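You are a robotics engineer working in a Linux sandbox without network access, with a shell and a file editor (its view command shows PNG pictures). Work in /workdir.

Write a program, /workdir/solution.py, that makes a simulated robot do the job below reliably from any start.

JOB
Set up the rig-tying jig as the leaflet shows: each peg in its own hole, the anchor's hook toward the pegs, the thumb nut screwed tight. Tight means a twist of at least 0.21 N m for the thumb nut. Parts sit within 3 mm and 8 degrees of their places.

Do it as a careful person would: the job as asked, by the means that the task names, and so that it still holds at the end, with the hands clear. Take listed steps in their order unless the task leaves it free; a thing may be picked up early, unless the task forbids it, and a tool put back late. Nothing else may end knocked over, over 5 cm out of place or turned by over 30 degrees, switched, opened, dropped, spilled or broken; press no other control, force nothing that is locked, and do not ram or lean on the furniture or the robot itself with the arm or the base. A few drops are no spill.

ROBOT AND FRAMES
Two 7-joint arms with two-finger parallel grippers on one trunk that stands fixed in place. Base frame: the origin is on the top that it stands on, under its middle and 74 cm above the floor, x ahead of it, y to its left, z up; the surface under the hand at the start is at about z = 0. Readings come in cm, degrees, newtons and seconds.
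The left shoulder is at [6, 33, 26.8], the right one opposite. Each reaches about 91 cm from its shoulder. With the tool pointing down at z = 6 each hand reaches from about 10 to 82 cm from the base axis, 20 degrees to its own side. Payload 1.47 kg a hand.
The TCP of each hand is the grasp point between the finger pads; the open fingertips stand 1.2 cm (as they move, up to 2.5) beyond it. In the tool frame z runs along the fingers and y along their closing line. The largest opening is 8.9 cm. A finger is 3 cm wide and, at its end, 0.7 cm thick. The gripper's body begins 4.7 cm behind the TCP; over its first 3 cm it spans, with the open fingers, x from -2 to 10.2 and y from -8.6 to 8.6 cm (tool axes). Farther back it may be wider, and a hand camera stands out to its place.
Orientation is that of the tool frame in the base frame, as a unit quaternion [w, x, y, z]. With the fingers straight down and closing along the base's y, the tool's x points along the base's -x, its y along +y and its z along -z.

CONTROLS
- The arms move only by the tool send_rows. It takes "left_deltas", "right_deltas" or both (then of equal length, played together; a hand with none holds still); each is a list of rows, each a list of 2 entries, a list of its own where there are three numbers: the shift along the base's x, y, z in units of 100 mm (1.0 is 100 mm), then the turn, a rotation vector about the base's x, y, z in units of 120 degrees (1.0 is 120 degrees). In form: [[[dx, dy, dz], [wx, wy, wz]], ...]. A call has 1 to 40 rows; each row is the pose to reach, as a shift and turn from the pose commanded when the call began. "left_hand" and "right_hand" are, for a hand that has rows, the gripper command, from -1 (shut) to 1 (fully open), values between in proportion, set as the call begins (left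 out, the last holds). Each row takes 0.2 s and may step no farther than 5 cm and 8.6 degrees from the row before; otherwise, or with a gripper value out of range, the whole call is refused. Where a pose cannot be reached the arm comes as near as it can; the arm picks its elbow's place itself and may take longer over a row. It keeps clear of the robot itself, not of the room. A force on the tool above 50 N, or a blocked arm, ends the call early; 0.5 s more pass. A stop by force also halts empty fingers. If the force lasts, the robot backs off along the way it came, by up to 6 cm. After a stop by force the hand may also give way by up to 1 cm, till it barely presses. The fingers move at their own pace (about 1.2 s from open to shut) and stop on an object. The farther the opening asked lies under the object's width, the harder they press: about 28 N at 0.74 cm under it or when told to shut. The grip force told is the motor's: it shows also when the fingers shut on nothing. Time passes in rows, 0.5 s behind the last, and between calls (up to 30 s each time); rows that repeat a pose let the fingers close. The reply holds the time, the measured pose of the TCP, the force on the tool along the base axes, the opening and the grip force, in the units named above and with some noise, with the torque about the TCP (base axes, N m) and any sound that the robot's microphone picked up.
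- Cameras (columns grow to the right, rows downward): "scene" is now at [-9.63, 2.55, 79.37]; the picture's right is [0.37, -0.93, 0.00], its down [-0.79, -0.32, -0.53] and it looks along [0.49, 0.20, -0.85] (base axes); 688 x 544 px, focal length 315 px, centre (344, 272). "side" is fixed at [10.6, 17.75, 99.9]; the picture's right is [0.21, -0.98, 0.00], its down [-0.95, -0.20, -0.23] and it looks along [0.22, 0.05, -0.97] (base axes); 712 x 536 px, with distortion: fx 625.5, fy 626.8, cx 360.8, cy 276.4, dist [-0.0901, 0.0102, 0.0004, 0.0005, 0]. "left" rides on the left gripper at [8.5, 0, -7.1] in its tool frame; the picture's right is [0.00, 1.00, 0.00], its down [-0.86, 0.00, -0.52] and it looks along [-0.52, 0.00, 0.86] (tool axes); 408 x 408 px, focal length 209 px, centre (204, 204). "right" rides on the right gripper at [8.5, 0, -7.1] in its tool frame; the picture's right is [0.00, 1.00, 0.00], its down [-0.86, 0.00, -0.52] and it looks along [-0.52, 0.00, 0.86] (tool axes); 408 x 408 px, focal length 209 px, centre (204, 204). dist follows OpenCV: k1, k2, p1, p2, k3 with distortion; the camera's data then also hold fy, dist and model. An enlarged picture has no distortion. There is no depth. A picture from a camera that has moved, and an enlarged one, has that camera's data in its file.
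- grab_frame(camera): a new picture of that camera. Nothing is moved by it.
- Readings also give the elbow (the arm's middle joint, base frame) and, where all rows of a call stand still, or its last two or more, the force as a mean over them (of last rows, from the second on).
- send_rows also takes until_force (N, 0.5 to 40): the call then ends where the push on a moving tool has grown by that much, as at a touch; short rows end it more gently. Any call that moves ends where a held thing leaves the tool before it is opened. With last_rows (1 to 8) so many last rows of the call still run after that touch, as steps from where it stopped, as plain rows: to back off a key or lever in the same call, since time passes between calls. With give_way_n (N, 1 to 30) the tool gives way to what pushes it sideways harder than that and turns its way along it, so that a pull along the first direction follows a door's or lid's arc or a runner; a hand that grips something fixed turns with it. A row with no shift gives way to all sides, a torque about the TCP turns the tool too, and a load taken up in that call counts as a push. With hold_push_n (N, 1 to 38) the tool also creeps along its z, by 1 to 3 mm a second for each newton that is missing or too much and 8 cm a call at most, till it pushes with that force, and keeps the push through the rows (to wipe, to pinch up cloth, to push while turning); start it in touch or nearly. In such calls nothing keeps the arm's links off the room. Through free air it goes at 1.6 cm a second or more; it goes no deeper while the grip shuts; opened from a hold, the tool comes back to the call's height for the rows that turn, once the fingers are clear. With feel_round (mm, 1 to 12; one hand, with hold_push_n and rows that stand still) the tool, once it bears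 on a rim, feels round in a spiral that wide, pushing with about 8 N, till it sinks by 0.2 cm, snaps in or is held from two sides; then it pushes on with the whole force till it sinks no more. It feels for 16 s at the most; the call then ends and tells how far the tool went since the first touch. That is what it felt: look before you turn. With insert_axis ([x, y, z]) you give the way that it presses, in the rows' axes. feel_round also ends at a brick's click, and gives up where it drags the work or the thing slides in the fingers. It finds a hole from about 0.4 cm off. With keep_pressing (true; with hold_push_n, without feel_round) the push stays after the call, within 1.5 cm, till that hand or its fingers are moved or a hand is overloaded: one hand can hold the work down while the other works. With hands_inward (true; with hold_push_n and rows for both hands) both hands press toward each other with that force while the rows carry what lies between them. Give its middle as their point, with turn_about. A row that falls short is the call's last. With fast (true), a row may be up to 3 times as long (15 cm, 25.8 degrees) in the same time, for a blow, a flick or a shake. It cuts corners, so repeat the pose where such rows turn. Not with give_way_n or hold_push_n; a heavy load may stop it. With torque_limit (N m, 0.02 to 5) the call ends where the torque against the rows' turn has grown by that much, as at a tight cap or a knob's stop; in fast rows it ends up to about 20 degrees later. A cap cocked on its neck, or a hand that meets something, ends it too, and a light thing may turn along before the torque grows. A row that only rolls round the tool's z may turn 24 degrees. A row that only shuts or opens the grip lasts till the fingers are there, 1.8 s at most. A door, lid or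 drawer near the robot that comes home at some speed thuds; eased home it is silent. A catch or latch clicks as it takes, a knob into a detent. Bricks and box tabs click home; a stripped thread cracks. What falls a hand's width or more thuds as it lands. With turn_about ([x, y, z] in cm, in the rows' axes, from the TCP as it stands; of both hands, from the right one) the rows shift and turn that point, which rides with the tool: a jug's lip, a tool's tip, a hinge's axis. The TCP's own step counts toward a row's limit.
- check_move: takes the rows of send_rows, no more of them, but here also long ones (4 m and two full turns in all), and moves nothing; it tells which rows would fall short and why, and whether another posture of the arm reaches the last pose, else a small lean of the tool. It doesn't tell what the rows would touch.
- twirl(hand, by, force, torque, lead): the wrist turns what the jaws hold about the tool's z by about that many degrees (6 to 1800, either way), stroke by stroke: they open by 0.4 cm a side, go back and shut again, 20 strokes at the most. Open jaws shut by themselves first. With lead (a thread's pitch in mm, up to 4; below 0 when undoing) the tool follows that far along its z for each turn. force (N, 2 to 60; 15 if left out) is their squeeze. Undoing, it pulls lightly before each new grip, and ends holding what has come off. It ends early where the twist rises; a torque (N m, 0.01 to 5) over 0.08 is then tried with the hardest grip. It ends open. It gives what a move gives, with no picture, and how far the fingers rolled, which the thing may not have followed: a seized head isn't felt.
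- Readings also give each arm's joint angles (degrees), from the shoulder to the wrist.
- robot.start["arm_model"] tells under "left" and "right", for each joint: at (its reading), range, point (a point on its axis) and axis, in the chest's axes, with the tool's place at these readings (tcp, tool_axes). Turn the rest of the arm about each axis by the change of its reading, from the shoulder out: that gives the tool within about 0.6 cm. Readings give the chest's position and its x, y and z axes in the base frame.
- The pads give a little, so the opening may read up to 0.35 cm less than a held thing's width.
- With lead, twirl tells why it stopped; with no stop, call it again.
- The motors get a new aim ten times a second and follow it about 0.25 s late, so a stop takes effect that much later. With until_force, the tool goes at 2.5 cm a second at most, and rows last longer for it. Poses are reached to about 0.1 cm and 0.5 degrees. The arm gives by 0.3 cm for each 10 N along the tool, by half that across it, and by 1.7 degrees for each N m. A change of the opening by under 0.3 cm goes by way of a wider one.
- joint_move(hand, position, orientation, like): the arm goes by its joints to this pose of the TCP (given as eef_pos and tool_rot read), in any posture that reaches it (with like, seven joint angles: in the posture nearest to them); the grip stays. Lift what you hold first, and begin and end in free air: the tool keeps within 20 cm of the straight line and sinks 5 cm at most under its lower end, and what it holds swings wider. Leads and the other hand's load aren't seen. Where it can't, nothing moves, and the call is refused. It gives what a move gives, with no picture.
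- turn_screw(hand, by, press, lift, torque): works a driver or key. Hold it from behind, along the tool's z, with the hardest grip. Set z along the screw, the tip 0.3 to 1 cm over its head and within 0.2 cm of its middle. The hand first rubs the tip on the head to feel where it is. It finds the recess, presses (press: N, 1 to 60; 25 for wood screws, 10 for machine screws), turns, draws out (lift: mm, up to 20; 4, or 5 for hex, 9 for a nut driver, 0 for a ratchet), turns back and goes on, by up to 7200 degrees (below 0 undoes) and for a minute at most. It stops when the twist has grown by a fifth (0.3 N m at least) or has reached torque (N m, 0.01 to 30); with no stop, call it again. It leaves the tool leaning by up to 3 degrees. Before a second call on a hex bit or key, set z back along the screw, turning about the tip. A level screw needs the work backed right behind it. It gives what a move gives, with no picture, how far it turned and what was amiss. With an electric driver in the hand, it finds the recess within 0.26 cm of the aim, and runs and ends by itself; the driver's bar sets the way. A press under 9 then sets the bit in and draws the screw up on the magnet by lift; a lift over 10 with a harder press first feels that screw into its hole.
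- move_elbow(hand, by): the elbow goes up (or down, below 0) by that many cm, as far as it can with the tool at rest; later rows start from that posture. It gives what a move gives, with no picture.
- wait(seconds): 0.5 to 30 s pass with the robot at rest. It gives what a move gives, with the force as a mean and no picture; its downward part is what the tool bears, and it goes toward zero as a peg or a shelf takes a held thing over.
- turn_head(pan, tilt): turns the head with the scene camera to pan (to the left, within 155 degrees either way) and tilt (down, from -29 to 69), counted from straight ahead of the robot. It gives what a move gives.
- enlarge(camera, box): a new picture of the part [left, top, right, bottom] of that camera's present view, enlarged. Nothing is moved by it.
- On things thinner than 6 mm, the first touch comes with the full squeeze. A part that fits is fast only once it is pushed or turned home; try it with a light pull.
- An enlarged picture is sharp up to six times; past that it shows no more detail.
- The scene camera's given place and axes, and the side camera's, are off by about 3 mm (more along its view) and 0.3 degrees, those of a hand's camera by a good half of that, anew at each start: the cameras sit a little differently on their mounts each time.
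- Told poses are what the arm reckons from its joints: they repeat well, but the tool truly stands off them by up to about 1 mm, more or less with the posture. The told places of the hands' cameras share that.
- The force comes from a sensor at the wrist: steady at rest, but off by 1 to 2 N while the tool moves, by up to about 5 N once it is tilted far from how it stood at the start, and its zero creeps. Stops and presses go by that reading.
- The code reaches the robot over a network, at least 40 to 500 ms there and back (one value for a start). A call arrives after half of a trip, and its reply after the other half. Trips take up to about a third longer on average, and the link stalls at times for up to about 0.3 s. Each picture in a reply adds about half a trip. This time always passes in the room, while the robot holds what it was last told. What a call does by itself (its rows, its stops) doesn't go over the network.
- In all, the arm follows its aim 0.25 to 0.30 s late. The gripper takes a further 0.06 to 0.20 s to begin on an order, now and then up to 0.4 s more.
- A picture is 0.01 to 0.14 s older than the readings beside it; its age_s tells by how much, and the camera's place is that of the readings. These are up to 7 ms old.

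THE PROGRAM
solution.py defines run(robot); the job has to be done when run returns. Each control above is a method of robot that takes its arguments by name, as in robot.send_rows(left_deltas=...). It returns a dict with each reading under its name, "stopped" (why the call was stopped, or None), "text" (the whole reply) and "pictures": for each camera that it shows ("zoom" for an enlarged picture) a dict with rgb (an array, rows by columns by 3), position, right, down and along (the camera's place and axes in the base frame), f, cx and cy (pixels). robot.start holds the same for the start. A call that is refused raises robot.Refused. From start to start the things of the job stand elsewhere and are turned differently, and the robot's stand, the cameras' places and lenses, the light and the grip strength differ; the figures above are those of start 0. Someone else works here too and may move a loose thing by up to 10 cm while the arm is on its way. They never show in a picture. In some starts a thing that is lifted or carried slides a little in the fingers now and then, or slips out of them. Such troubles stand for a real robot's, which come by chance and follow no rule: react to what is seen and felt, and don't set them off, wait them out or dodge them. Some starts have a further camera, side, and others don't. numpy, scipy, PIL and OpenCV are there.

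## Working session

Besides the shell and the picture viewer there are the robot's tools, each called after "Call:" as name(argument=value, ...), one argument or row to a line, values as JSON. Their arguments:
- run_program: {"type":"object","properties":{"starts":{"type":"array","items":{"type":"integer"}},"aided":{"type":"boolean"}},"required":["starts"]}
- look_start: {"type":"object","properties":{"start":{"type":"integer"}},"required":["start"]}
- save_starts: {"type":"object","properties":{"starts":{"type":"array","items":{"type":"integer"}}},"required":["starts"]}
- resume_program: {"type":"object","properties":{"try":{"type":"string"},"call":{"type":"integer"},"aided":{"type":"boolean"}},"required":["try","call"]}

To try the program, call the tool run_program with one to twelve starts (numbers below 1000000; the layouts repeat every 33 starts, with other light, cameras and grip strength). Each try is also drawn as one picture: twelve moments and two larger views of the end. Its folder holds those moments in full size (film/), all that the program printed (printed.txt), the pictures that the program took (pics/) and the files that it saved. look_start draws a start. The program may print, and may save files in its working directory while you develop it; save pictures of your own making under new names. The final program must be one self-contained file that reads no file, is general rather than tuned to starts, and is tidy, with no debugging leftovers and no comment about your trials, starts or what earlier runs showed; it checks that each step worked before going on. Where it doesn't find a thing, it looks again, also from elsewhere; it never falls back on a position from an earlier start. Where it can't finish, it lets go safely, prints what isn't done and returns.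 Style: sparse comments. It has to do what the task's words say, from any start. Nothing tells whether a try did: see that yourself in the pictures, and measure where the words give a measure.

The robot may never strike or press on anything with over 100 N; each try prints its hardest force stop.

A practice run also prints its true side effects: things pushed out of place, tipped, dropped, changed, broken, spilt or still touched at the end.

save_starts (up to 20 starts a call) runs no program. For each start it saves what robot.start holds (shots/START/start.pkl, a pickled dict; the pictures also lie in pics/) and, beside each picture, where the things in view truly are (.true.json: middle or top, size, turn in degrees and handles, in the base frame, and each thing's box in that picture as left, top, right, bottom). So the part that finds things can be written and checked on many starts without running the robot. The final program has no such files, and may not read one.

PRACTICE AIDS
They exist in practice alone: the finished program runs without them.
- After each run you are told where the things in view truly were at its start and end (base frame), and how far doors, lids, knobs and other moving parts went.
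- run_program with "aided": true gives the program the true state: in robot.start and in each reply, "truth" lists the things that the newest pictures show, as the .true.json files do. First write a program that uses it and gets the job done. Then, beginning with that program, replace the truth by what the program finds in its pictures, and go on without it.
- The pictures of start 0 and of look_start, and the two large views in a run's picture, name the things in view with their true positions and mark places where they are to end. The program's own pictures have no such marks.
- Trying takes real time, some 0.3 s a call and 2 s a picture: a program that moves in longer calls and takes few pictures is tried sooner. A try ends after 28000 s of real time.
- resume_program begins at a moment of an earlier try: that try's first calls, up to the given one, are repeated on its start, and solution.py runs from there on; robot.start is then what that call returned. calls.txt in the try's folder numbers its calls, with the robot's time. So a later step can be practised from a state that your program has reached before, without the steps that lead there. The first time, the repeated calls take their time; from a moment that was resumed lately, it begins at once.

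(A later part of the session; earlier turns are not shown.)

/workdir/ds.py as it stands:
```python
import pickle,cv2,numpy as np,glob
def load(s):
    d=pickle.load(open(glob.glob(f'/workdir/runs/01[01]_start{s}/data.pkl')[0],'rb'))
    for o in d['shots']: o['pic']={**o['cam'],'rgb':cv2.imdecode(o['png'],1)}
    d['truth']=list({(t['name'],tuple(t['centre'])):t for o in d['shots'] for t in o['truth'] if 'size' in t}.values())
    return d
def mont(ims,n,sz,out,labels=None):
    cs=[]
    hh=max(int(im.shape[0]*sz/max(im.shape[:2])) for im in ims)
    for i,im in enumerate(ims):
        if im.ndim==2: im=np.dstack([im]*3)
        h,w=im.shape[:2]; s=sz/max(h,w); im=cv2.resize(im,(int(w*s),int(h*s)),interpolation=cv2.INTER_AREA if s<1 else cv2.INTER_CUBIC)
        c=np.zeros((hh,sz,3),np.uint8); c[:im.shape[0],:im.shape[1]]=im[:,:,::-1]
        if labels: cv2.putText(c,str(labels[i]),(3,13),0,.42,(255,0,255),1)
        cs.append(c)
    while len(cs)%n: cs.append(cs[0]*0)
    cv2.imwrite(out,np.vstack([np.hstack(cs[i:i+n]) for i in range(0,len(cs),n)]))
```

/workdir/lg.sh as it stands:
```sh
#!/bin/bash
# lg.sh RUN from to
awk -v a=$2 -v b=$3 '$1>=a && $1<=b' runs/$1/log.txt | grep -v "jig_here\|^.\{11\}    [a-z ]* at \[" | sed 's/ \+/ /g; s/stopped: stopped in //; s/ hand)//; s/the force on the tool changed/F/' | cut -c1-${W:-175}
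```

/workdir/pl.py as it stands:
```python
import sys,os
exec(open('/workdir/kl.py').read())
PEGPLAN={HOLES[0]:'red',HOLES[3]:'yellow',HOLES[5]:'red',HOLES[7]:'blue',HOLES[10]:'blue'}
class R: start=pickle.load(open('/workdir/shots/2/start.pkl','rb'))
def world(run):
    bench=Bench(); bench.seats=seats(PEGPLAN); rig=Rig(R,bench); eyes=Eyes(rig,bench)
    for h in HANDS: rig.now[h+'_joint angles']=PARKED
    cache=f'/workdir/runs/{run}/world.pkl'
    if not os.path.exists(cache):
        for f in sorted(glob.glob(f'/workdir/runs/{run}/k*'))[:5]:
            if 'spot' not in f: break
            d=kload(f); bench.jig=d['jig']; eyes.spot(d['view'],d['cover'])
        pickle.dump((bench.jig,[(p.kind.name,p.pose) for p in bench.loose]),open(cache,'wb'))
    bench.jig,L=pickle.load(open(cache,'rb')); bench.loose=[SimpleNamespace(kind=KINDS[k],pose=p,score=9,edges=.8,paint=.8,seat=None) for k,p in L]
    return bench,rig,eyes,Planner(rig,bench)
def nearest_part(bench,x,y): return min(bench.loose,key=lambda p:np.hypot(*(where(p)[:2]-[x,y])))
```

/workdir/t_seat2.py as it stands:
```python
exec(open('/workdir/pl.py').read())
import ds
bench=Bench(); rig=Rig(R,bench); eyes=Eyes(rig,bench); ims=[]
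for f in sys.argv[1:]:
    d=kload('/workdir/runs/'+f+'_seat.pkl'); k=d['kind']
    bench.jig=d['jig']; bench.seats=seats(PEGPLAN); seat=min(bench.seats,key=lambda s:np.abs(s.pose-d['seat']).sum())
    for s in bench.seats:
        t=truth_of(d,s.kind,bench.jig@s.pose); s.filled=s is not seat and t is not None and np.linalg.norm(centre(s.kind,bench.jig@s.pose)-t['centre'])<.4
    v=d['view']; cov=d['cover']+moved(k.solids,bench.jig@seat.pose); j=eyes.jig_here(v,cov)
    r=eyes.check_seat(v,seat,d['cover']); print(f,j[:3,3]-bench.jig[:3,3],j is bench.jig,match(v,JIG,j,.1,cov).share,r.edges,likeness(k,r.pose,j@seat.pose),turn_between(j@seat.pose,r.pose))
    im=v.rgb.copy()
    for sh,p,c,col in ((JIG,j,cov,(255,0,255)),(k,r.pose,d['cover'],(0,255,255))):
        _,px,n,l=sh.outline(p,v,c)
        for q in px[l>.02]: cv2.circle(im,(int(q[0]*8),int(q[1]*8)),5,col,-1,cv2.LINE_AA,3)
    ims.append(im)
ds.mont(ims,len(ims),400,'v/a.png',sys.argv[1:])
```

```bash
cd /workdir && W=200 ./lg.sh 021_start17 300 700 | cut -c1-200
```

```text
 302 558 in_hand thumb nut moved [-0. -0.04 0. ] [ 0. -0. 0.] at [ 30.11 -11.59 8.58] tilt 0 yaw -180 ERR [-0.09 0.01 -0.02] (tilt 2 yaw -151.0) sc 9.1 e 0.70 p 0.79 #66
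 308 568 send_rows {'until_force': 6.3} row 17 (left: F pos [ 30.13 -11.55 10.15] F [ 0.2 -0.6 0.3] []
 308 568 inserted lift 0.80
 309 588 twirl {'by': 360} stopped: None pos [ 30.07 -11.59 10.01] F [ 0.1 0.1 -0.2] ['fingers rolled: 360.0']
 311 653 twirl {'by': 1440} stopped: None pos [ 30.12 -11.56 8.78] F [ 0.1 0.2 -0.3] ['fingers rolled: 970.0']
 313 736 twirl {'by': 1440} stopped: None pos [ 30.15 -11.58 8.82] F [ 0.1 0. -0.1] ['fingers rolled: 906.0']
 315 798 twirl {'by': 1440} stopped: None pos [ 30.12 -11.56 9.01] F [ 0. 0.2 -0.3] ['fingers rolled: 404.0']
 317 865 twirl {'by': 1440} stopped: the twist at the wrist rose to the torque asked for pos [ 30.3 -11.55 9.19] F [ 0.2 -0.3 0. ] ['fingers rolled: 480.0']
 320 868 check thumb nut home True lift 0.01 at [ 30.17 -11.52 6.67] tilt 0 yaw -90 ERR [-0.03 -0.02 -0.03] (tilt 0 yaw -169.0) sc 10.9 e 0.78 p 0.79 #67
 325 875 check anchor home True lift -0.07 at [30.17 18.22 4.04] tilt 0 yaw -89 ERR [-0.13 0.02 -0.06] (tilt 0 yaw -90.0) sc 9.2 e 0.82 p 0.54 #68
 329 881 check guide home True lift -0.10 at [30.17 -6.55 4.41] tilt 0 yaw -89 ERR [-0.03 0.05 -0.09] (tilt 0 yaw 90.0) sc 8.5 e 0.81 p 0.44 #69
 333 889 check red peg home True lift -0.20 at [32.98 15.1 4.04] tilt 0 yaw -90 ERR [-0.12 0.1 -0.16] (tilt 0 yaw 173.0) sc 7.5 e 0.79 p 0.77 #70
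 337 895 check blue peg home True lift -0.21 at [27.34 11.52 4.03] tilt 0 yaw -90 ERR [-0.06 0.02 -0.17] (tilt 0 yaw 167.0) sc 7.7 e 0.77 p 0.86 #71
 341 901 check yellow peg home True lift -0.20 at [32.94 4.3 4.02] tilt 0 yaw -90 ERR [-0.06 -0. -0.18] (tilt 0 yaw -102.0) sc 7.8 e 0.82 p 0.74 #72
 345 907 check blue peg home True lift -0.20 at [27.29 0.63 4.09] tilt 0 yaw -90 ERR [-0.11 0.03 -0.11] (tilt 0 yaw -61.0) sc 7.5 e 0.76 p 0.86 #73
 349 913 check red peg home True lift -0.15 at [32.95 -2.89 4.08] tilt 0 yaw -90 ERR [-0.05 0.01 -0.12] (tilt 0 yaw 176.0) sc 7.1 e 0.80 p 0.64 #74
 353 919 check thumb nut home False lift 0.48 at [ 30.19 -11.82 7.09] tilt 0 yaw -90 ERR [-0.01 -0.32 0.39] (tilt 0 yaw -169.0) sc 7.1 e 0.59 p 0.76 #75
 353 919 FILL thumb nut 0
 353 919 plan 4s thumb nut left cost 9.1 tilt 0 -> 0 w 3.0/4.6 aside 0.00 gc 0.9 gap 9.9 tcp [ 30.2 -11.81 9.34] z1
 357 928 check thumb nut home True lift 0.02 at [ 30.14 -11.54 6.68] tilt 0 yaw -90 ERR [-0.06 -0.04 -0.02] (tilt 0 yaw -169.0) sc 11.5 e 0.80 p 0.81 #76
 362 935 closed thumb nut moved [0.03 0.08 0. ] [-0.1 0. 0. ] at [ 30.11 -11.57 6.68] tilt 0 yaw 87 ERR [-0.09 -0.07 -0.02] (tilt 0 yaw -169.0) sc 9.2 e 0.78 p 0.73 #77
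 363 1002 twirl {'by': -1440} stopped: None pos [ 30.22 -11.53 9.33] F [ 0.5 -0.1 -0.4] ['fingers rolled: -940.0']
 364 1077 twirl {'by': -1440} stopped: None pos [ 30.22 -11.53 9.68] F [ 0.3 0. -0.2] ['fingers rolled: -900.0']
 365 1108 twirl {'by': -1440} stopped: it has come off its thread and is still held pos [ 30.21 -11.5 10.26] F [-0.1 0.3 -0.7] ['fingers rolled: -360.0']
 367 1109 in_hand thumb nut moved [-0. -0.06 0.05] [ 0. 0. -0.] at [ 30.18 -11.44 10.81] tilt 0 yaw -52 ERR [-0.02 0.06 -0.09] (tilt 1 yaw -127.0) sc 8.5 e 0.66 p 0.84 #78
 367 1109 taken, opening 2.84 force 22.7
 369 1112 in_hand thumb nut moved [-0. -0.09 -0.02] [ 0. 0. -0.] at [ 30.1 -11.59 10.86] tilt 0 yaw -90 ERR [-0. 0.01 -0.04] (tilt 1 yaw -165.0) sc 6.7 e 0.55 p 0.79 #79
 372 1115 in_hand thumb nut moved [-0.01 -0.09 0. ] [ 0. 0.1 -0. ] at [ 30.09 -11.64 8.61] tilt 0 yaw -90 ERR [-0.01 0.06 0.01] (tilt 1 yaw -165.0) sc 7.8 e 0.62 p 0.82 #80
 377 1124 send_rows {'until_force': 6.3} row 16 (left: F pos [ 30.14 -11.57 9.77] F [ 0.9 -0.2 0.4] []
 377 1124 inserted lift 0.79
 378 1143 twirl {'by': 360} stopped: None pos [ 30.14 -11.58 9.65] F [ 0.2 0. -0.1] ['fingers rolled: 360.0']
 380 1208 twirl {'by': 1440} stopped: None pos [ 30.15 -11.55 8.72] F [ 0.2 -0.1 -0.2] ['fingers rolled: 1060.0']
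 382 1289 twirl {'by': 1440} stopped: None pos [ 30.14 -11.58 8.86] F [ 0. -0.3 0. ] ['fingers rolled: 803.0']
 384 1303 twirl {'by': 1440} stopped: the twist at the wrist rose to the torque asked for pos [ 30.17 -11.57 9.05] F [ 0.3 -0.2 -0.1] ['fingers rolled: 1.0']
 387 1306 check thumb nut home True lift -0.04 at [ 30.04 -11.51 6.6 ] tilt 0 yaw -90 ERR [-0.16 -0.01 -0.1 ] (tilt 0 yaw 172.0) sc 10.0 e 0.74 p 0.77 #81
 391 1312 check anchor home True lift -0.16 at [30.16 18.25 3.96] tilt 0 yaw -89 ERR [-0.14 0.05 -0.14] (tilt 0 yaw -90.0) sc 7.1 e 0.67 p 0.48 #82
 395 1320 check guide home False lift -0.08 at [30.05 -6.52 4.44] tilt 0 yaw -89 ERR [-0.05 0.08 -0.06] (tilt 0 yaw 90.0) sc 7.5 e 0.84 p 0.34 #83
 399 1326 check red peg home True lift -0.18 at [32.93 15.06 4.04] tilt 0 yaw -90 ERR [-0.07 0.06 -0.16] (tilt 0 yaw 173.0) sc 7.8 e 0.84 p 0.74 #84
 403 1331 check blue peg home True lift -0.16 at [27.32 11.47 4.07] tilt 0 yaw -90 ERR [-0.08 -0.03 -0.13] (tilt 0 yaw 166.0) sc 7.8 e 0.79 p 0.84 #85
 407 1338 check yellow peg home True lift -0.16 at [32.88 4.3 4.06] tilt 0 yaw -90 ERR [-0.12 0. -0.14] (tilt 0 yaw -102.0) sc 6.3 e 0.72 p 0.69 #86
 411 1344 check blue peg home True lift -0.19 at [27.25 0.67 4.1 ] tilt 0 yaw -90 ERR [-0.15 0.07 -0.1 ] (tilt 0 yaw -61.0) sc 8.0 e 0.80 p 0.86 #87
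 415 1350 check red peg home True lift -0.15 at [32.86 -2.89 4.05] tilt 0 yaw -90 ERR [-0.14 0.01 -0.15] (tilt 0 yaw 176.0) sc 7.0 e 0.80 p 0.64 #88
 419 1356 check thumb nut home False lift 0.49 at [ 30.05 -11.83 7.11] tilt 0 yaw -90 ERR [-0.15 -0.33 0.41] (tilt 0 yaw 172.0) sc 7.7 e 0.64 p 0.74 #89
 419 1356 FILL guide 0
 431 1366 spot 2.8s #90 eye [-9.26 0.05 78.89] missing ['thumb nut']
 435 1382 spot 1.3s #91 eye [33.39 6.85 25.68] missing ['thumb nut']
 439 1392 spot 0.4s #92 eye [22.17 2.62 25.63] missing ['thumb nut']
 447 1408 spot 0.2s #93 eye [29.9 48.98 25.63] missing ['thumb nut']
 456 1427 spot 0.1s #94 eye [ 27.32 -46.32 25.62] missing ['thumb nut']
 460 1434 spot 2.0s #95 eye [44.13 2.73 25.6 ] missing ['thumb nut']
 464 1445 spot 1.1s #96 eye [ 33.29 -10.04 25.62] missing ['thumb nut']
 468 1455 spot 1.7s #97 eye [33.07 15.84 25.68] missing ['thumb nut']
 472 1464 spot 1.7s #98 eye [ 35.13 -18.25 25.64] missing ['thumb nut']
 476 1474 spot 0.2s #99 eye [ 30.45 -14.1 25.61] missing ['thumb nut']
 480 1482 spot 1.1s #100 eye [30.27 19.8 25.64] missing ['thumb nut']
 484 1489 spot 2.7s #101 eye [51.41 20.19 28.46] missing ['thumb nut']
 489 1500 spot 0.6s #102 eye [ 62.34 -24.12 25.65] missing ['thumb nut']
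 493 1509 spot 0.6s #103 eye [13.14 20.95 25.69] missing ['thumb nut']
 497 1517 spot 0.6s #104 eye [15.37 -2.19 25.61] missing ['thumb nut']
 506 1534 spot 0.6s #105 eye [ 2.94 55.75 25.66] missing ['thumb nut']
 515 1552 spot 0.4s #106 eye [ 6.19 -56.24 25.66] missing ['thumb nut']
 515 1552 plan 1s guide right cost 1.7 tilt 0 -> 0 w 1.6/3.2 aside -0.35 gc 0.1 gap 10.2 tcp [29.44 -6.13 7.74] z1
 520 1561 refresh guide at [30.15 -5.96 5.73] tilt 0 yaw -90 ERR [0.05 0.64 1.23] (tilt 0 yaw 90.0) sc 5.3 e 0.55 p 0.44 #107
 525 1570 closed guide moved [0.04 0.02 0. ] [-0.3 -0. 0. ] at [30.21 -5.92 5.73] tilt 0 yaw -90 ERR [0.01 0.68 1.23] (tilt 0 yaw 89.0) sc 0.8 e 0.46 p 0.21 #108
 527 1573 in_hand guide moved [0.01 0. 0.11] [-0. 0.1 0. ] at [30.21 -5.91 11.76] tilt 0 yaw -90 ERR [0.01 0.69 1.16] (tilt 0 yaw 90.0) sc 2.1 e 0.47 p 0.29 #109
 527 1573 taken, opening 1.6 force 22.2
 529 1576 in_hand guide moved [ 0.02 -0. 0.38] [-0. 0. -0.] at [30.13 -6.57 11.42] tilt 0 yaw -90 ERR [0.03 0.63 0.82] (tilt 0 yaw 90.0) sc 2.7 e 0.46 p 0.37 #110
 532 1582 in_hand guide moved [ 0. 0.01 -0.01] [ 0.1 0.1 -0. ] at [30.35 -6.68 6.67] tilt 0 yaw -90 ERR [0.05 0.62 0.97] (tilt 0 yaw 90.0) sc 2.9 e 0.49 p 0.34 #111
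 538 1592 send_rows {'until_force': 6.3} row 8 (right: F pos [30.26 -6.23 8.62] F [0.5 0.1 0. ] []
 539 1601 send_rows {'hold_push_n': 9} row 2 (right: it sank and bears again, or i pos [30.25 -5.66 7.33] F [-0.1 0.1 1.3] []
 540 1603 send_rows {'until_force': 10} row 6 (right: F pos [30.28 -5.63 7.33] F [-0.1 0. 1. ] []
 543 1606 in_hand guide moved [-0. -0. -0.06] [ 0.1 0.1 -0. ] at [30.19 -6.71 6.5 ] tilt 0 yaw -90 ERR [-0.01 0.69 0.5 ] (tilt 1 yaw 90.0) sc 4.1 e 0.54 p 0.34 #112
 546 1612 send_rows {'until_force': 6.3} row 7 (right: F pos [30.29 -6.23 8.58] F [ 0.4 -0.1 0.9] []
 547 1630 send_rows {'hold_push_n': 9} stopped: None pos [30.38 -6.37 8.56] F [-0.8 1.4 6.2] []
 548 1631 send_rows {'until_force': 10} row 5 (right: F pos [30.3 -6.43 8.55] F [-0.2 -0.3 1.1] []
 551 1634 in_hand guide moved [ 0. -0. 0.] [-0. -0. 0.] at [30.14 -6.74 6.43] tilt 0 yaw -90 ERR [-0.06 0.66 0.43] (tilt 1 yaw 90.0) sc 4.2 e 0.54 p 0.35 #113
 554 1640 send_rows {'until_force': 6.3} row 7 (right: F pos [30.3 -6.28 8.53] F [ 0. -0.2 1. ] []
 555 1657 send_rows {'hold_push_n': 9} stopped: None pos [30.38 -6.26 8.5 ] F [-1.2 1.8 7.6] []
 556 1659 send_rows {'until_force': 10} row 5 (right: F pos [30.38 -6.34 8.52] F [0. 0.2 1. ] []
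 557 1660 PRINT Trying again: the guide did not go into its place.
 560 1664 in_hand guide moved [-0.03 -0.01 -0.48] [ 0.1 -0.1 -0. ] at [ 33.66 -22.6 12.28] tilt 0 yaw -100 ERR [0.16 0.6 0.88] (tilt 2 yaw 80.0) sc 3.9 e 0.51 p 0.38 #114
 563 1672 send_rows {'until_force': 3} row 5 (right: F pos [ 33.84 -22.12 6.53] F [0.1 0. 0.9] []
 565 1675 FILL guide 1
 565 1675 plan 1s guide right cost 1.5 tilt 0 -> 0 w 1.6/3.2 aside 0.00 gc 0.0 gap 9.8 tcp [ 33.71 -22.52 5.74] z1
 568 1679 refresh guide at [ 33.61 -23.18 3.73] tilt 0 yaw 80 ERR [ 0.01 -0.08 -0.07] (tilt 0 yaw 80.0) sc 17.1 e 0.90 p 0.93 #115
 573 1688 closed guide moved [-0.02 -0.01 0. ] [ 0.2 -0.2 0. ] at [ 33.56 -23.19 3.73] tilt 0 yaw -100 ERR [-0.04 -0.09 -0.07] (tilt 1 yaw 79.0) sc 13.3 e 0.83 p 0.61 #116
 575 1691 in_hand guide moved [-0.01 -0.01 -0.01] [ 0. -0.1 -0. ] at [ 33.55 -23.24 11.82] tilt 1 yaw -100 ERR [-0.05 -0.14 0.02] (tilt 1 yaw 79.0) sc 12.9 e 0.78 p 0.66 #117
 575 1691 taken, opening 1.6 force 20.7
 577 1694 in_hand guide moved [-0.01 -0.03 -0.04] [-0. -0.1 -0. ] at [30.22 -6.73 11.81] tilt 0 yaw -90 ERR [ 0.02 -0.13 0.01] (tilt 0 yaw 90.0) sc 12.0 e 0.78 p 0.58 #118
 580 1698 in_hand guide moved [ 0. -0.02 0.01] [0. 0. 0.] at [30.17 -6.58 6.46] tilt 0 yaw -90 ERR [-0.03 -0.08 -0.04] (tilt 0 yaw 90.0) sc 10.7 e 0.79 p 0.47 #119
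 584 1708 send_rows {'until_force': 6.3} row 25 (right: the force on the tool change pos [30.15 -6.6 6.5 ] F [0.1 0. 0.7] []
 584 1708 inserted lift -0.11
 587 1711 check guide home True lift -0.03 at [30.18 -6.62 4.5 ] tilt 1 yaw -90 ERR [-0.02 -0.12 -0. ] (tilt 0 yaw 89.0) sc 11.6 e 0.89 p 0.54 #120
 587 1711 FILL thumb nut 0
 597 1717 spot 1.1s #121 eye [-9.26 0.05 78.89] missing ['thumb nut']
 601 1731 spot 0.2s #122 eye [33.44 6.78 25.62] missing ['thumb nut']
 605 1739 spot 0.0s #123 eye [22.13 2.62 25.72] missing ['thumb nut']
 613 1756 spot 0.0s #124 eye [29.93 49.02 25.69] missing ['thumb nut']
 622 1774 spot 0.0s #125 eye [ 27.4 -46.25 25.64] missing ['thumb nut']
 626 1782 spot 0.3s #126 eye [44.18 2.8 25.62] missing ['thumb nut']
 630 1791 spot 0.2s #127 eye [ 33.33 -10. 25.64] missing ['thumb nut']
 634 1800 spot 0.0s #128 eye [33. 15.81 25.6 ] missing ['thumb nut']
 638 1807 spot 0.3s #129 eye [ 35.13 -18.18 25.66] missing ['thumb nut']
 642 1816 spot 0.0s #130 eye [ 30.41 -14.09 25.67] missing ['thumb nut']
 646 1823 spot 0.0s #131 eye [30.24 19.81 25.66] missing ['thumb nut']
 650 1830 spot 0.0s #132 eye [51.42 20.17 28.49] missing ['thumb nut']
 655 1839 spot 0.2s #133 eye [ 62.28 -24.13 25.61] missing []
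 655 1839 plan 0s thumb nut None
 655 1839 plan 9s thumb nut stopover right cost 37.1 tilt 16 -> 15 w 3.0/4.6 aside 1.00 gc 3.0 gap 8.8 tcp [21.86 -8.84 4.51] z-1
 659 1854 refresh thumb nut at [24.1 -7.8 4.83] tilt 107 yaw -55 ERR [-6.1 3.7 -1.87] (tilt 0 yaw 173.0) sc 1.5 e 0.56 p 0.00 #134
 660 1854 spot 0.4s #135 eye [29.4 -5.02 19.95] missing ['thumb nut']
 660 1854 PRINT Trying again: the thumb nut is not where it was.
 660 1854 FILL thumb nut 1
 664 1861 check thumb nut home True lift 0.25 at [ 30.22 -11.68 6.95] tilt 0 yaw -90 ERR [ 0.02 -0.18 0.25] (tilt 0 yaw 173.0) sc 6.8 e 0.66 p 0.59 #136
 668 1869 check anchor home True lift -0.14 at [30.21 18.15 3.98] tilt 0 yaw -90 ERR [-0.09 -0.05 -0.12] (tilt 0 yaw -90.0) sc 5.2 e 0.59 p 0.42 #137
 672 1876 check guide home True lift -0.05 at [30.15 -6.6 4.46] tilt 0 yaw -91 ERR [-0.05 -0.1 -0.04] (tilt 0 yaw 89.0) sc 9.7 e 0.85 p 0.50 #138
 676 1882 check red peg home True lift -0.17 at [33.01 14.93 4.04] tilt 0 yaw -90 ERR [ 0.01 -0.07 -0.16] (tilt 0 yaw 173.0) sc 7.7 e 0.82 p 0.71 #139
 680 1888 check blue peg home True lift -0.14 at [27.4 11.36 4.06] tilt 0 yaw -90 ERR [ 0. -0.14 -0.14] (tilt 0 yaw 166.0) sc 7.7 e 0.79 p 0.80 #140
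 684 1894 check yellow peg home True lift -0.14 at [32.97 4.17 4.06] tilt 0 yaw -90 ERR [-0.03 -0.13 -0.14] (tilt 0 yaw -102.0) sc 6.4 e 0.72 p 0.70 #141
 688 1900 check blue peg home True lift -0.14 at [27.36 0.56 4.08] tilt 0 yaw -90 ERR [-0.04 -0.04 -0.12] (tilt 0 yaw -61.0) sc 7.4 e 0.77 p 0.81 #142
 692 1906 check red peg home True lift -0.15 at [32.91 -3.01 4.06] tilt 0 yaw -90 ERR [-0.09 -0.11 -0.14] (tilt 0 yaw 176.0) sc 7.5 e 0.81 p 0.71 #143
 696 1912 check thumb nut home True lift 0.00 at [ 30.17 -11.64 6.7 ] tilt 0 yaw -90 ERR [-0.03 -0.14 0. ] (tilt 0 yaw 173.0) sc 7.7 e 0.65 p 0.62 #144
 696 1912 PRINT The jig is set up.
 699 1921 END
```

```bash
cd /workdir && W=170 ./lg.sh 021_start13 380 412 | cut -c1-200;  sed -i "s/eyes.jig_here(v,cov)/eyes.jig_here('left',v,cov)/; s/eyes.check_seat(v,/eyes.check_seat('left',v,/; s/bench.jig=d\['jig'\];/bench.jig=d.get('own',d['jig']);/" t_seat2.py; python t_seat2.py 021_start17/k075 021_start17/k089 021_start17/k136 $(ls runs/021_start13/k08*seat.pkl | sed 's/runs.//; s/_seat.pkl//' | sed -n '$p')
```

```text
 380 812 check anchor home True lift -0.11 at [30.29 18.18 4.04] tilt 0 yaw -88 ERR [ 0.09 -0.02 -0.06] (tilt 0 yaw -90.0) sc 9.9 e 0.79 p 0.59 #79
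 384 820 check guide home True lift -0.05 at [30.32 -6.5 4.45] tilt 0 yaw -88 ERR [ 0.12 0. -0.05] (tilt 0 yaw -90.0) sc 8.9 e 0.79 p 0.52 #80
 388 825 check red peg home True lift -0.20 at [33.1 15.1 4.01] tilt 0 yaw -89 ERR [ 0.1 0.1 -0.19] (tilt 0 yaw -48.0) sc 7.6 e 0.76 p 0.86 #81
 392 831 check blue peg home True lift -0.13 at [27.48 11.5 4.09] tilt 0 yaw -89 ERR [ 0.08 0.1 -0.11] (tilt 0 yaw 148.0) sc 7.6 e 0.77 p 0.80 #82
 396 837 check yellow peg home True lift -0.16 at [33.01 4.28 4.03] tilt 0 yaw -89 ERR [ 0.11 0.08 -0.17] (tilt 0 yaw 161.0) sc 7.9 e 0.81 p 0.80 #83
 400 842 check blue peg home True lift -0.17 at [27.45 0.72 3.98] tilt 0 yaw -89 ERR [ 0.05 0.12 -0.22] (tilt 0 yaw -174.0) sc 7.9 e 0.78 p 0.85 #84
 404 847 check red peg home True lift -0.14 at [33.08 -2.88 4.06] tilt 0 yaw -89 ERR [ 0.08 0.02 -0.14] (tilt 0 yaw -92.0) sc 7.9 e 0.79 p 0.82 #85
 408 852 check thumb nut home False lift -0.04 at [ 30.47 -11.5 6.61] tilt 0 yaw -89 ERR [ 0.27 0.1 -0.09] (tilt 0 yaw -130.0) sc 4.1 e 0.38 p 0.73 #86
 408 852 FILL thumb nut 0
021_start17/k075 [ 0.07 -0.25 -0.04] False 0.8073216786742045 0.6038434405480402 0.17356217381348504 [-0.16  0.06 -0.  ]
021_start17/k089 [-0.03 -0.24 -0.03] False 0.7931558641888072 0.6345304192063332 0.07208326497929164 [ 0.04 -0.06  0.  ]
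021_start17/k136 [-0.03  0.    0.04] False 0.8015253872795016 0.6614766577082065 0.3029068503159611 [ 0.13  0.27 -0.  ]
021_start13/k086 [0. 0. 0.] True 0.3649842542421907 0.41080497506791813 0.3074841013978937 [ 0.08 -0.3  -0.  ]
```

View /workdir/v/a.png

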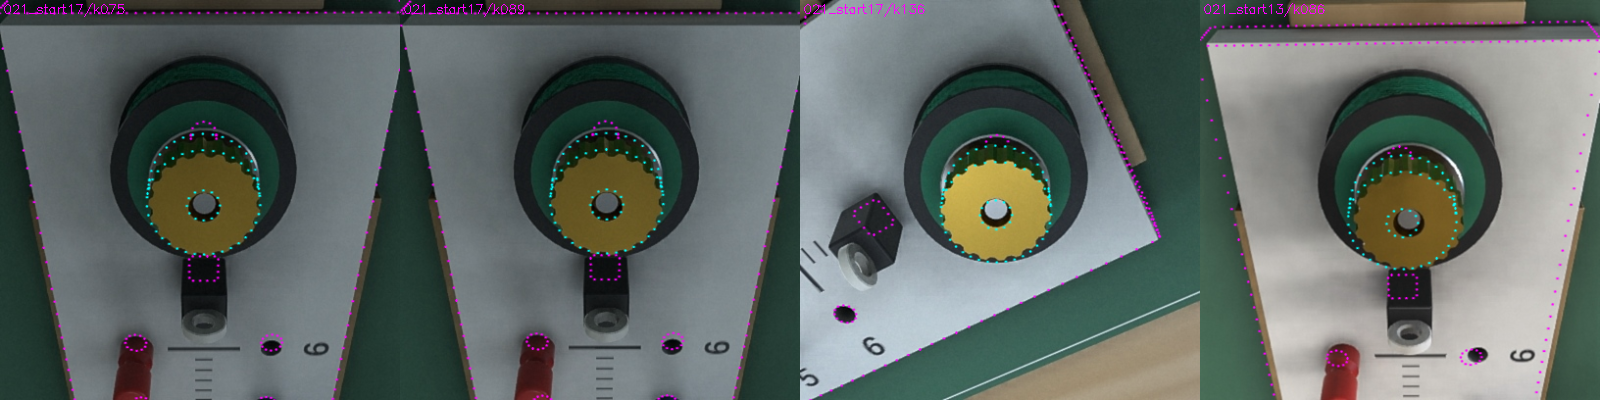

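```bash
cd /workdir && W=190 ./lg.sh 021_start13 316 378; echo; W=190 ./lg.sh 021_start0 305 360; echo; W=190 ./lg.sh 021_start5 95 135; grep jig_here runs/021_start13/log.txt | sed 's/.*jig_here //' | tr -d '\n' | sed 's/ \+/ /g'
```

```text
 317 561 check brake disc home False lift -0.07 at [ 30.42 -11.46 5.69] tilt 0 yaw -89 ERR [ 0.22 0.14 -0.11] (tilt 0 yaw -104.0) sc 7.7 e 0.81 p 0.28 #65
 317 561 FILL brake disc 1
 321 565 check brake disc home True lift -0.08 at [ 30.44 -11.46 5.7 ] tilt 0 yaw -89 ERR [ 0.24 0.14 -0.1 ] (tilt 0 yaw -104.0) sc 10.4 e 0.83 p 0.51 #66
 321 565 FILL thumb nut 0
 321 565 plan 0s thumb nut None
 321 565 plan 3s thumb nut stopover left cost 7.9 tilt 30 -> 60 w 3.0/4.6 aside -0.70 gc 1.9 gap 5.6 tcp [ 15.82 -11.34 2.99] z1
 325 576 refresh thumb nut at [ 17.63 -10.85 1.48] tilt 90 yaw -172 ERR [0.03 0.25 0.08] (tilt 90 yaw 97.0) sc 8.9 e 0.74 p 0.82 #67
 331 587 closed thumb nut moved [ 0.07 0.05 -0.03] [0. 0.2 0. ] at [ 17.54 -10.8 1.47] tilt 90 yaw -15 ERR [-0.06 0.2 0.07] (tilt 90 yaw 97.0) sc 7.3 e 0.71 p 0.72 #68
 333 589 in_hand thumb nut moved [0.01 0.04 0.03] [-0. 0. -0.] at [ 17.56 -10.75 10.79] tilt 90 yaw -30 ERR [-0.14 0.15 -0.01] (tilt 90 yaw 97.0) sc 5.3 e 0.61 p 0.67 #69
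 333 589 taken, opening 2.85 force 27.5
 336 595 in_hand thumb nut moved [ 0.32 -0.03 -0.11] [0. 0. 0.] at [47.31 1.74 11.23] tilt 0 yaw -120 ERR [0.01 0.14 0.33] (tilt 0 yaw -74.0) sc 7.8 e 0.61 p 0.74 #70
 338 597 in_hand thumb nut moved [-0.39 -0.01 0.46] [0.2 7.8 0.2] at [47.39 1.8 10.27] tilt 8 yaw -120 ERR [ 0.09 0.3 -0.33] (tilt 0 yaw -74.0) sc 7.7 e 0.65 p 0.72 #71
 340 600 in_hand thumb nut moved [ 0.04 -0.03 -0.01] [0. 0. 0.] at [47.24 1.72 10.89] tilt 0 yaw -120 ERR [ 0.04 0.32 -0.21] (tilt 7 yaw -74.0) sc 9.3 e 0.67 p 0.86 #72
 343 610 send_rows {'until_force': 3} row 25 (left: F pos [46.52 0.39 4.1 ] F [0.2 0.1 0.3] []
 345 612 FILL thumb nut 1
 345 612 plan 4s thumb nut left cost 9.1 tilt 0 -> 0 w 3.0/4.6 aside 0.00 gc 0.9 gap 10.2 tcp [47.27 1.67 4.2 ] z1
 350 621 refresh thumb nut at [47.35 1.46 1.95] tilt 0 yaw -0 ERR [ 0.15 0.26 -0.05] (tilt 0 yaw -75.0) sc 10.8 e 0.73 p 0.83 #73
 355 630 closed thumb nut moved [0.1 0.04 0. ] [-0.2 0.1 0. ] at [47.35 1.56 1.95] tilt 0 yaw -75 ERR [ 0.15 0.36 -0.05] (tilt 0 yaw -75.0) sc 10.2 e 0.78 p 0.79 #74
 357 632 in_hand thumb nut moved [-0.01 0.01 0.01] [-0. 0. 0.] at [47.42 1.59 10.85] tilt 0 yaw -75 ERR [0.22 0.29 0.05] (tilt 0 yaw -75.0) sc 8.8 e 0.67 p 0.83 #75
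 357 632 taken, opening 2.94 force 24.5
 359 635 in_hand thumb nut moved [-0. -0.03 0.07] [ 0. 0.1 -0. ] at [ 30.47 -11.51 10.76] tilt 0 yaw -105 ERR [ 0.27 0.19 -0.04] (tilt 0 yaw -104.0) sc 9.5 e 0.70 p 0.84 #76
 362 638 in_hand thumb nut moved [-0. -0.03 0.08] [ 0. 0.1 -0. ] at [ 30.41 -11.57 8.65] tilt 0 yaw -105 ERR [ 0.21 0.13 -0.05] (tilt 0 yaw -104.0) sc 10.3 e 0.75 p 0.85 #77
 368 647 send_rows {'until_force': 6.3} row 17 (left: F pos [ 30.39 -11.49 9.72] F [ 0. -0.2 0.1] []
 368 647 inserted lift 0.81
 369 667 twirl {'by': 360} stopped: None pos [ 30.36 -11.52 9.74] F [ 0.1 -0.2 -0.5] ['fingers rolled: 360.0']
 371 734 twirl {'by': 1440} stopped: None pos [ 30.44 -11.45 9.26] F [ 0.2 -0.1 -0.6] ['fingers rolled: 1050.0']
 373 804 twirl {'by': 1440} stopped: the twist at the wrist rose to the torque asked for pos [ 30.31 -11.42 9.22] F [ 0.1 0. -0.6] ['fingers rolled: 772.0']
 376 807 check thumb nut home True lift 0.06 at [ 30.33 -11.47 6.69] tilt 0 yaw -89 ERR [ 0.13 0.13 -0.01] (tilt 0 yaw -130.0) sc 10.3 e 0.74 p 0.81 #78

 305 624 send_rows {'until_force': 2.8} row 11 (left: F pos [30.29 8.44 8.99] F [-1. 1.3 0.9] []
 306 637 send_rows {'hold_push_n': 4} row 2 (left: it sank and bears again, or is pos [30.05 8.7 8.18] F [-0.5 0.8 1.7] []
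 306 637 inserted lift 0.40
 309 641 check brake disc home True lift -0.06 at [30.15 8.47 5.71] tilt 1 yaw -90 ERR [ 0.05 0.07 -0.09] (tilt 0 yaw -111.0) sc 11.4 e 0.86 p 0.60 #62
 309 641 FILL thumb nut 0
 309 641 plan 6s thumb nut left cost 9.1 tilt 0 -> 0 w 3.0/4.6 aside 0.00 gc 0.9 gap 10.2 tcp [49.46 19.17 4.2 ] z1
 313 652 refresh thumb nut at [49.52 19.16 1.95] tilt 0 yaw -0 ERR [ 0.02 0.16 -0.05] (tilt 0 yaw 40.0) sc 10.7 e 0.72 p 0.83 #63
 318 664 PRINT Trying again: the fingers did not close well on the thumb nut.
 319 666 FILL thumb nut 1
 323 671 check thumb nut home False lift 0.11 at [30.14 8.51 6.72] tilt 0 yaw -90 ERR [-17.06 -15.09 4.72] (tilt 0 yaw 37.0) sc -3.4 e 0.30 p -0.00 #64
 334 679 spot 1.3s #65 eye [-9.23 -0.04 79.41] missing []
 334 679 plan 4s thumb nut right cost 10.4 tilt 0 -> 0 w 3.0/4.6 aside 0.00 gc 0.9 gap 9.2 tcp [47.12 23.72 4.2 ] z1
 339 698 refresh thumb nut at [47.08 23.62 1.95] tilt 0 yaw 0 ERR [-0.12 0.02 -0.05] (tilt 0 yaw 37.0) sc 10.0 e 0.68 p 0.82 #66
 344 708 closed thumb nut moved [-0.04 -0.08 -0. ] [-0.1 -0.1 -0. ] at [47.01 23.61 1.95] tilt 0 yaw -120 ERR [-0.09 0.01 -0.05] (tilt 1 yaw 37.0) sc 9.4 e 0.75 p 0.81 #67
 346 711 in_hand thumb nut moved [0. 0.03 0. ] [-0. -0. 0.] at [47.02 23.61 10.92] tilt 0 yaw -120 ERR [-0.08 0.01 0.02] (tilt 1 yaw 37.0) sc 9.0 e 0.70 p 0.84 #68
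 346 711 taken, opening 2.92 force 24.3
 348 714 in_hand thumb nut moved [ 0. -0. 0.05] [ 0. -0. 0.] at [30.22 8.47 10.86] tilt 0 yaw -120 ERR [-0.08 0.07 -0.04] (tilt 1 yaw 38.0) sc 8.6 e 0.68 p 0.85 #69
 351 717 in_hand thumb nut moved [0. 0.02 0.02] [-0. 0. 0.] at [30.14 8.49 8.61] tilt 0 yaw -120 ERR [-0.06 -0.01 0.01] (tilt 1 yaw 38.0) sc 9.0 e 0.70 p 0.86 #70
 357 728 send_rows {'until_force': 6.3} row 14 (right: the force on the tool change pos [30.14 8.35 9.66] F [-0.8 0.2 0.4] []
 357 728 inserted lift 0.76
 358 756 twirl {'by': 360} stopped: None pos [30.19 8.38 9.57] F [-0.1 0.4 0.1] ['fingers rolled: 360.0']
 360 823 twirl {'by': 1440} stopped: None pos [30.18 8.4 8.63] F [ 0.3 0.5 -0.2] ['fingers rolled: 1060.0']

 97 182 send_rows {'until_force': 6.3} row 25 (left: F pos [30.2 -6.53 6.43] F [-0.3 0.6 0.5] []
 97 182 inserted lift -0.10
 100 185 check guide home True lift -0.09 at [30.18 -6.63 4.43] tilt 0 yaw -90 ERR [-0.02 -0.03 -0.07] (tilt 0 yaw 90.0) sc 7.6 e 0.79 p 0.42 #13
 100 185 FILL red peg 0
 100 185 plan 2s red peg left cost 1.1 tilt 0 -> 0 w 1.4/3.0 aside 0.00 gc 0.0 gap 10.0 tcp [39.41 3.46 5.94] z1
 103 191 refresh red peg at [39.38 3.44 3.43] tilt 0 yaw -0 ERR [-0.02 -0.06 -0.07] (tilt 0 yaw -122.0) sc 10.7 e 0.88 p 0.86 #14
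 108 200 closed red peg moved [-0.05 -0. 0. ] [ 0.2 -0.1 0. ] at [39.36 3.49 3.43] tilt 0 yaw 104 ERR [-0.04 -0.01 -0.07] (tilt 0 yaw -122.0) sc 7.0 e 0.66 p 0.52 #15
 109 203 TROUBLE in send_rows a part slipped out of the fingers
 109 203 PRINT Trying again: a part slipped out of the fingers.
 110 205 FILL red peg 1
 110 205 plan 5s red peg right cost 2.1 tilt 0 -> 0 w 1.4/3.0 aside 0.00 gc 0.0 gap 9.3 tcp [16.9 9.47 4.74] z1
 116 224 refresh red peg at [16.97 9.47 2.23] tilt 0 yaw -0 ERR [ 0.07 -0.03 -0.07] (tilt 0 yaw 124.0) sc 7.8 e 0.68 p 0.89 #16
 120 232 closed red peg moved [-0.04 0.04 0. ] [ 0.1 -0.1 0. ] at [16.95 9.44 2.23] tilt 0 yaw -104 ERR [ 0.05 -0.06 -0.07] (tilt 0 yaw 124.0) sc 7.6 e 0.65 p 0.75 #17
 122 235 in_hand red peg moved [-0. 0.05 0.03] [ 0. -0.1 -0. ] at [16.97 9.39 11.47] tilt 0 yaw -104 ERR [ 0.07 -0.11 -0.03] (tilt 0 yaw 124.0) sc 7.9 e 0.70 p 0.74 #18
 122 235 taken, opening 1.36 force 26.0
 124 238 in_hand red peg moved [ 0. -0.07 0.12] [ 0.1 -0.1 0. ] at [33.14 14.97 11.47] tilt 0 yaw 150 ERR [-0.06 -0.03 -0.13] (tilt 0 yaw 17.0) sc 8.7 e 0.72 p 0.62 #19
 127 242 in_hand red peg moved [-0. -0.07 0.1 ] [ 0. -0.1 0. ] at [33.05 15.08 6. ] tilt 0 yaw 150 ERR [-0.05 -0.02 -0.1 ] (tilt 1 yaw 17.0) sc 8.4 e 0.71 p 0.61 #20
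 133 252 send_rows {'until_force': 6.3} row 13 (right: the force on the tool change pos [33.18 15.05 7.93] F [0. 0.1 0.3] []
 134 257 send_rows {'hold_push_n': 9} row 2 (right: it sank and bears again, or i pos [32.94 15.03 6.64] F [0.3 0.2 0.6] []
 134 257 inserted lift -0.10
[ 0.01 -0.01 -0.01] [ 0.02 -0.01 -0.04] [-0.04 0.02 -0.04] [-0.06 0.02 -0.03] [ 0.02 0. -0.04] [ 0.01 0.01 -0.04] [-0.02 0.01 -0.05] [ 0.02 0.01 -0.04] [-0.02 0.01 -0.03] [-0.02 0.04 -0.03] [-0.2 0.15 -0.15] [-0.22 0.17 -0.14] [0.03 0.04 0.02] [-0.04 0.01 -0. ] [-0.07 0.03 -0.03] [-0.09 0.07 -0.03] [-0.17 0.01 -0.04] [-0.19 0.05 -0.04] [-0.1 0.06 -0. ] [-0.13 0.05 -0.04] [-0.1 0.05 -0.02] [-0.15 0.08 -0.02] [-0.25 0.02 -0.02] [ 0.18 -0.07 0.01] [-0.19 -0.05 -0.04] [ 0.14 -0.05 -0.02] [ 0.08 0.02 -0.01] [-0.07 -0.07 -0.03] [-0.1 0.03 -0.08] [-0.16 -0.06 -0.03] [0. 0. 0.] same[-0.09 0.08 -0. ] [-0. 0.07 0.01] [-0.09 0.04 0.02] [-0.01 0.03 -0.05] [-0.01 0.06 -0.04] [-0.05 0.02 -0.03] [-0.04 0.06 -0. ] [-0.08 0.06 -0.08] [-0.09 0.08 -0.03] 
```

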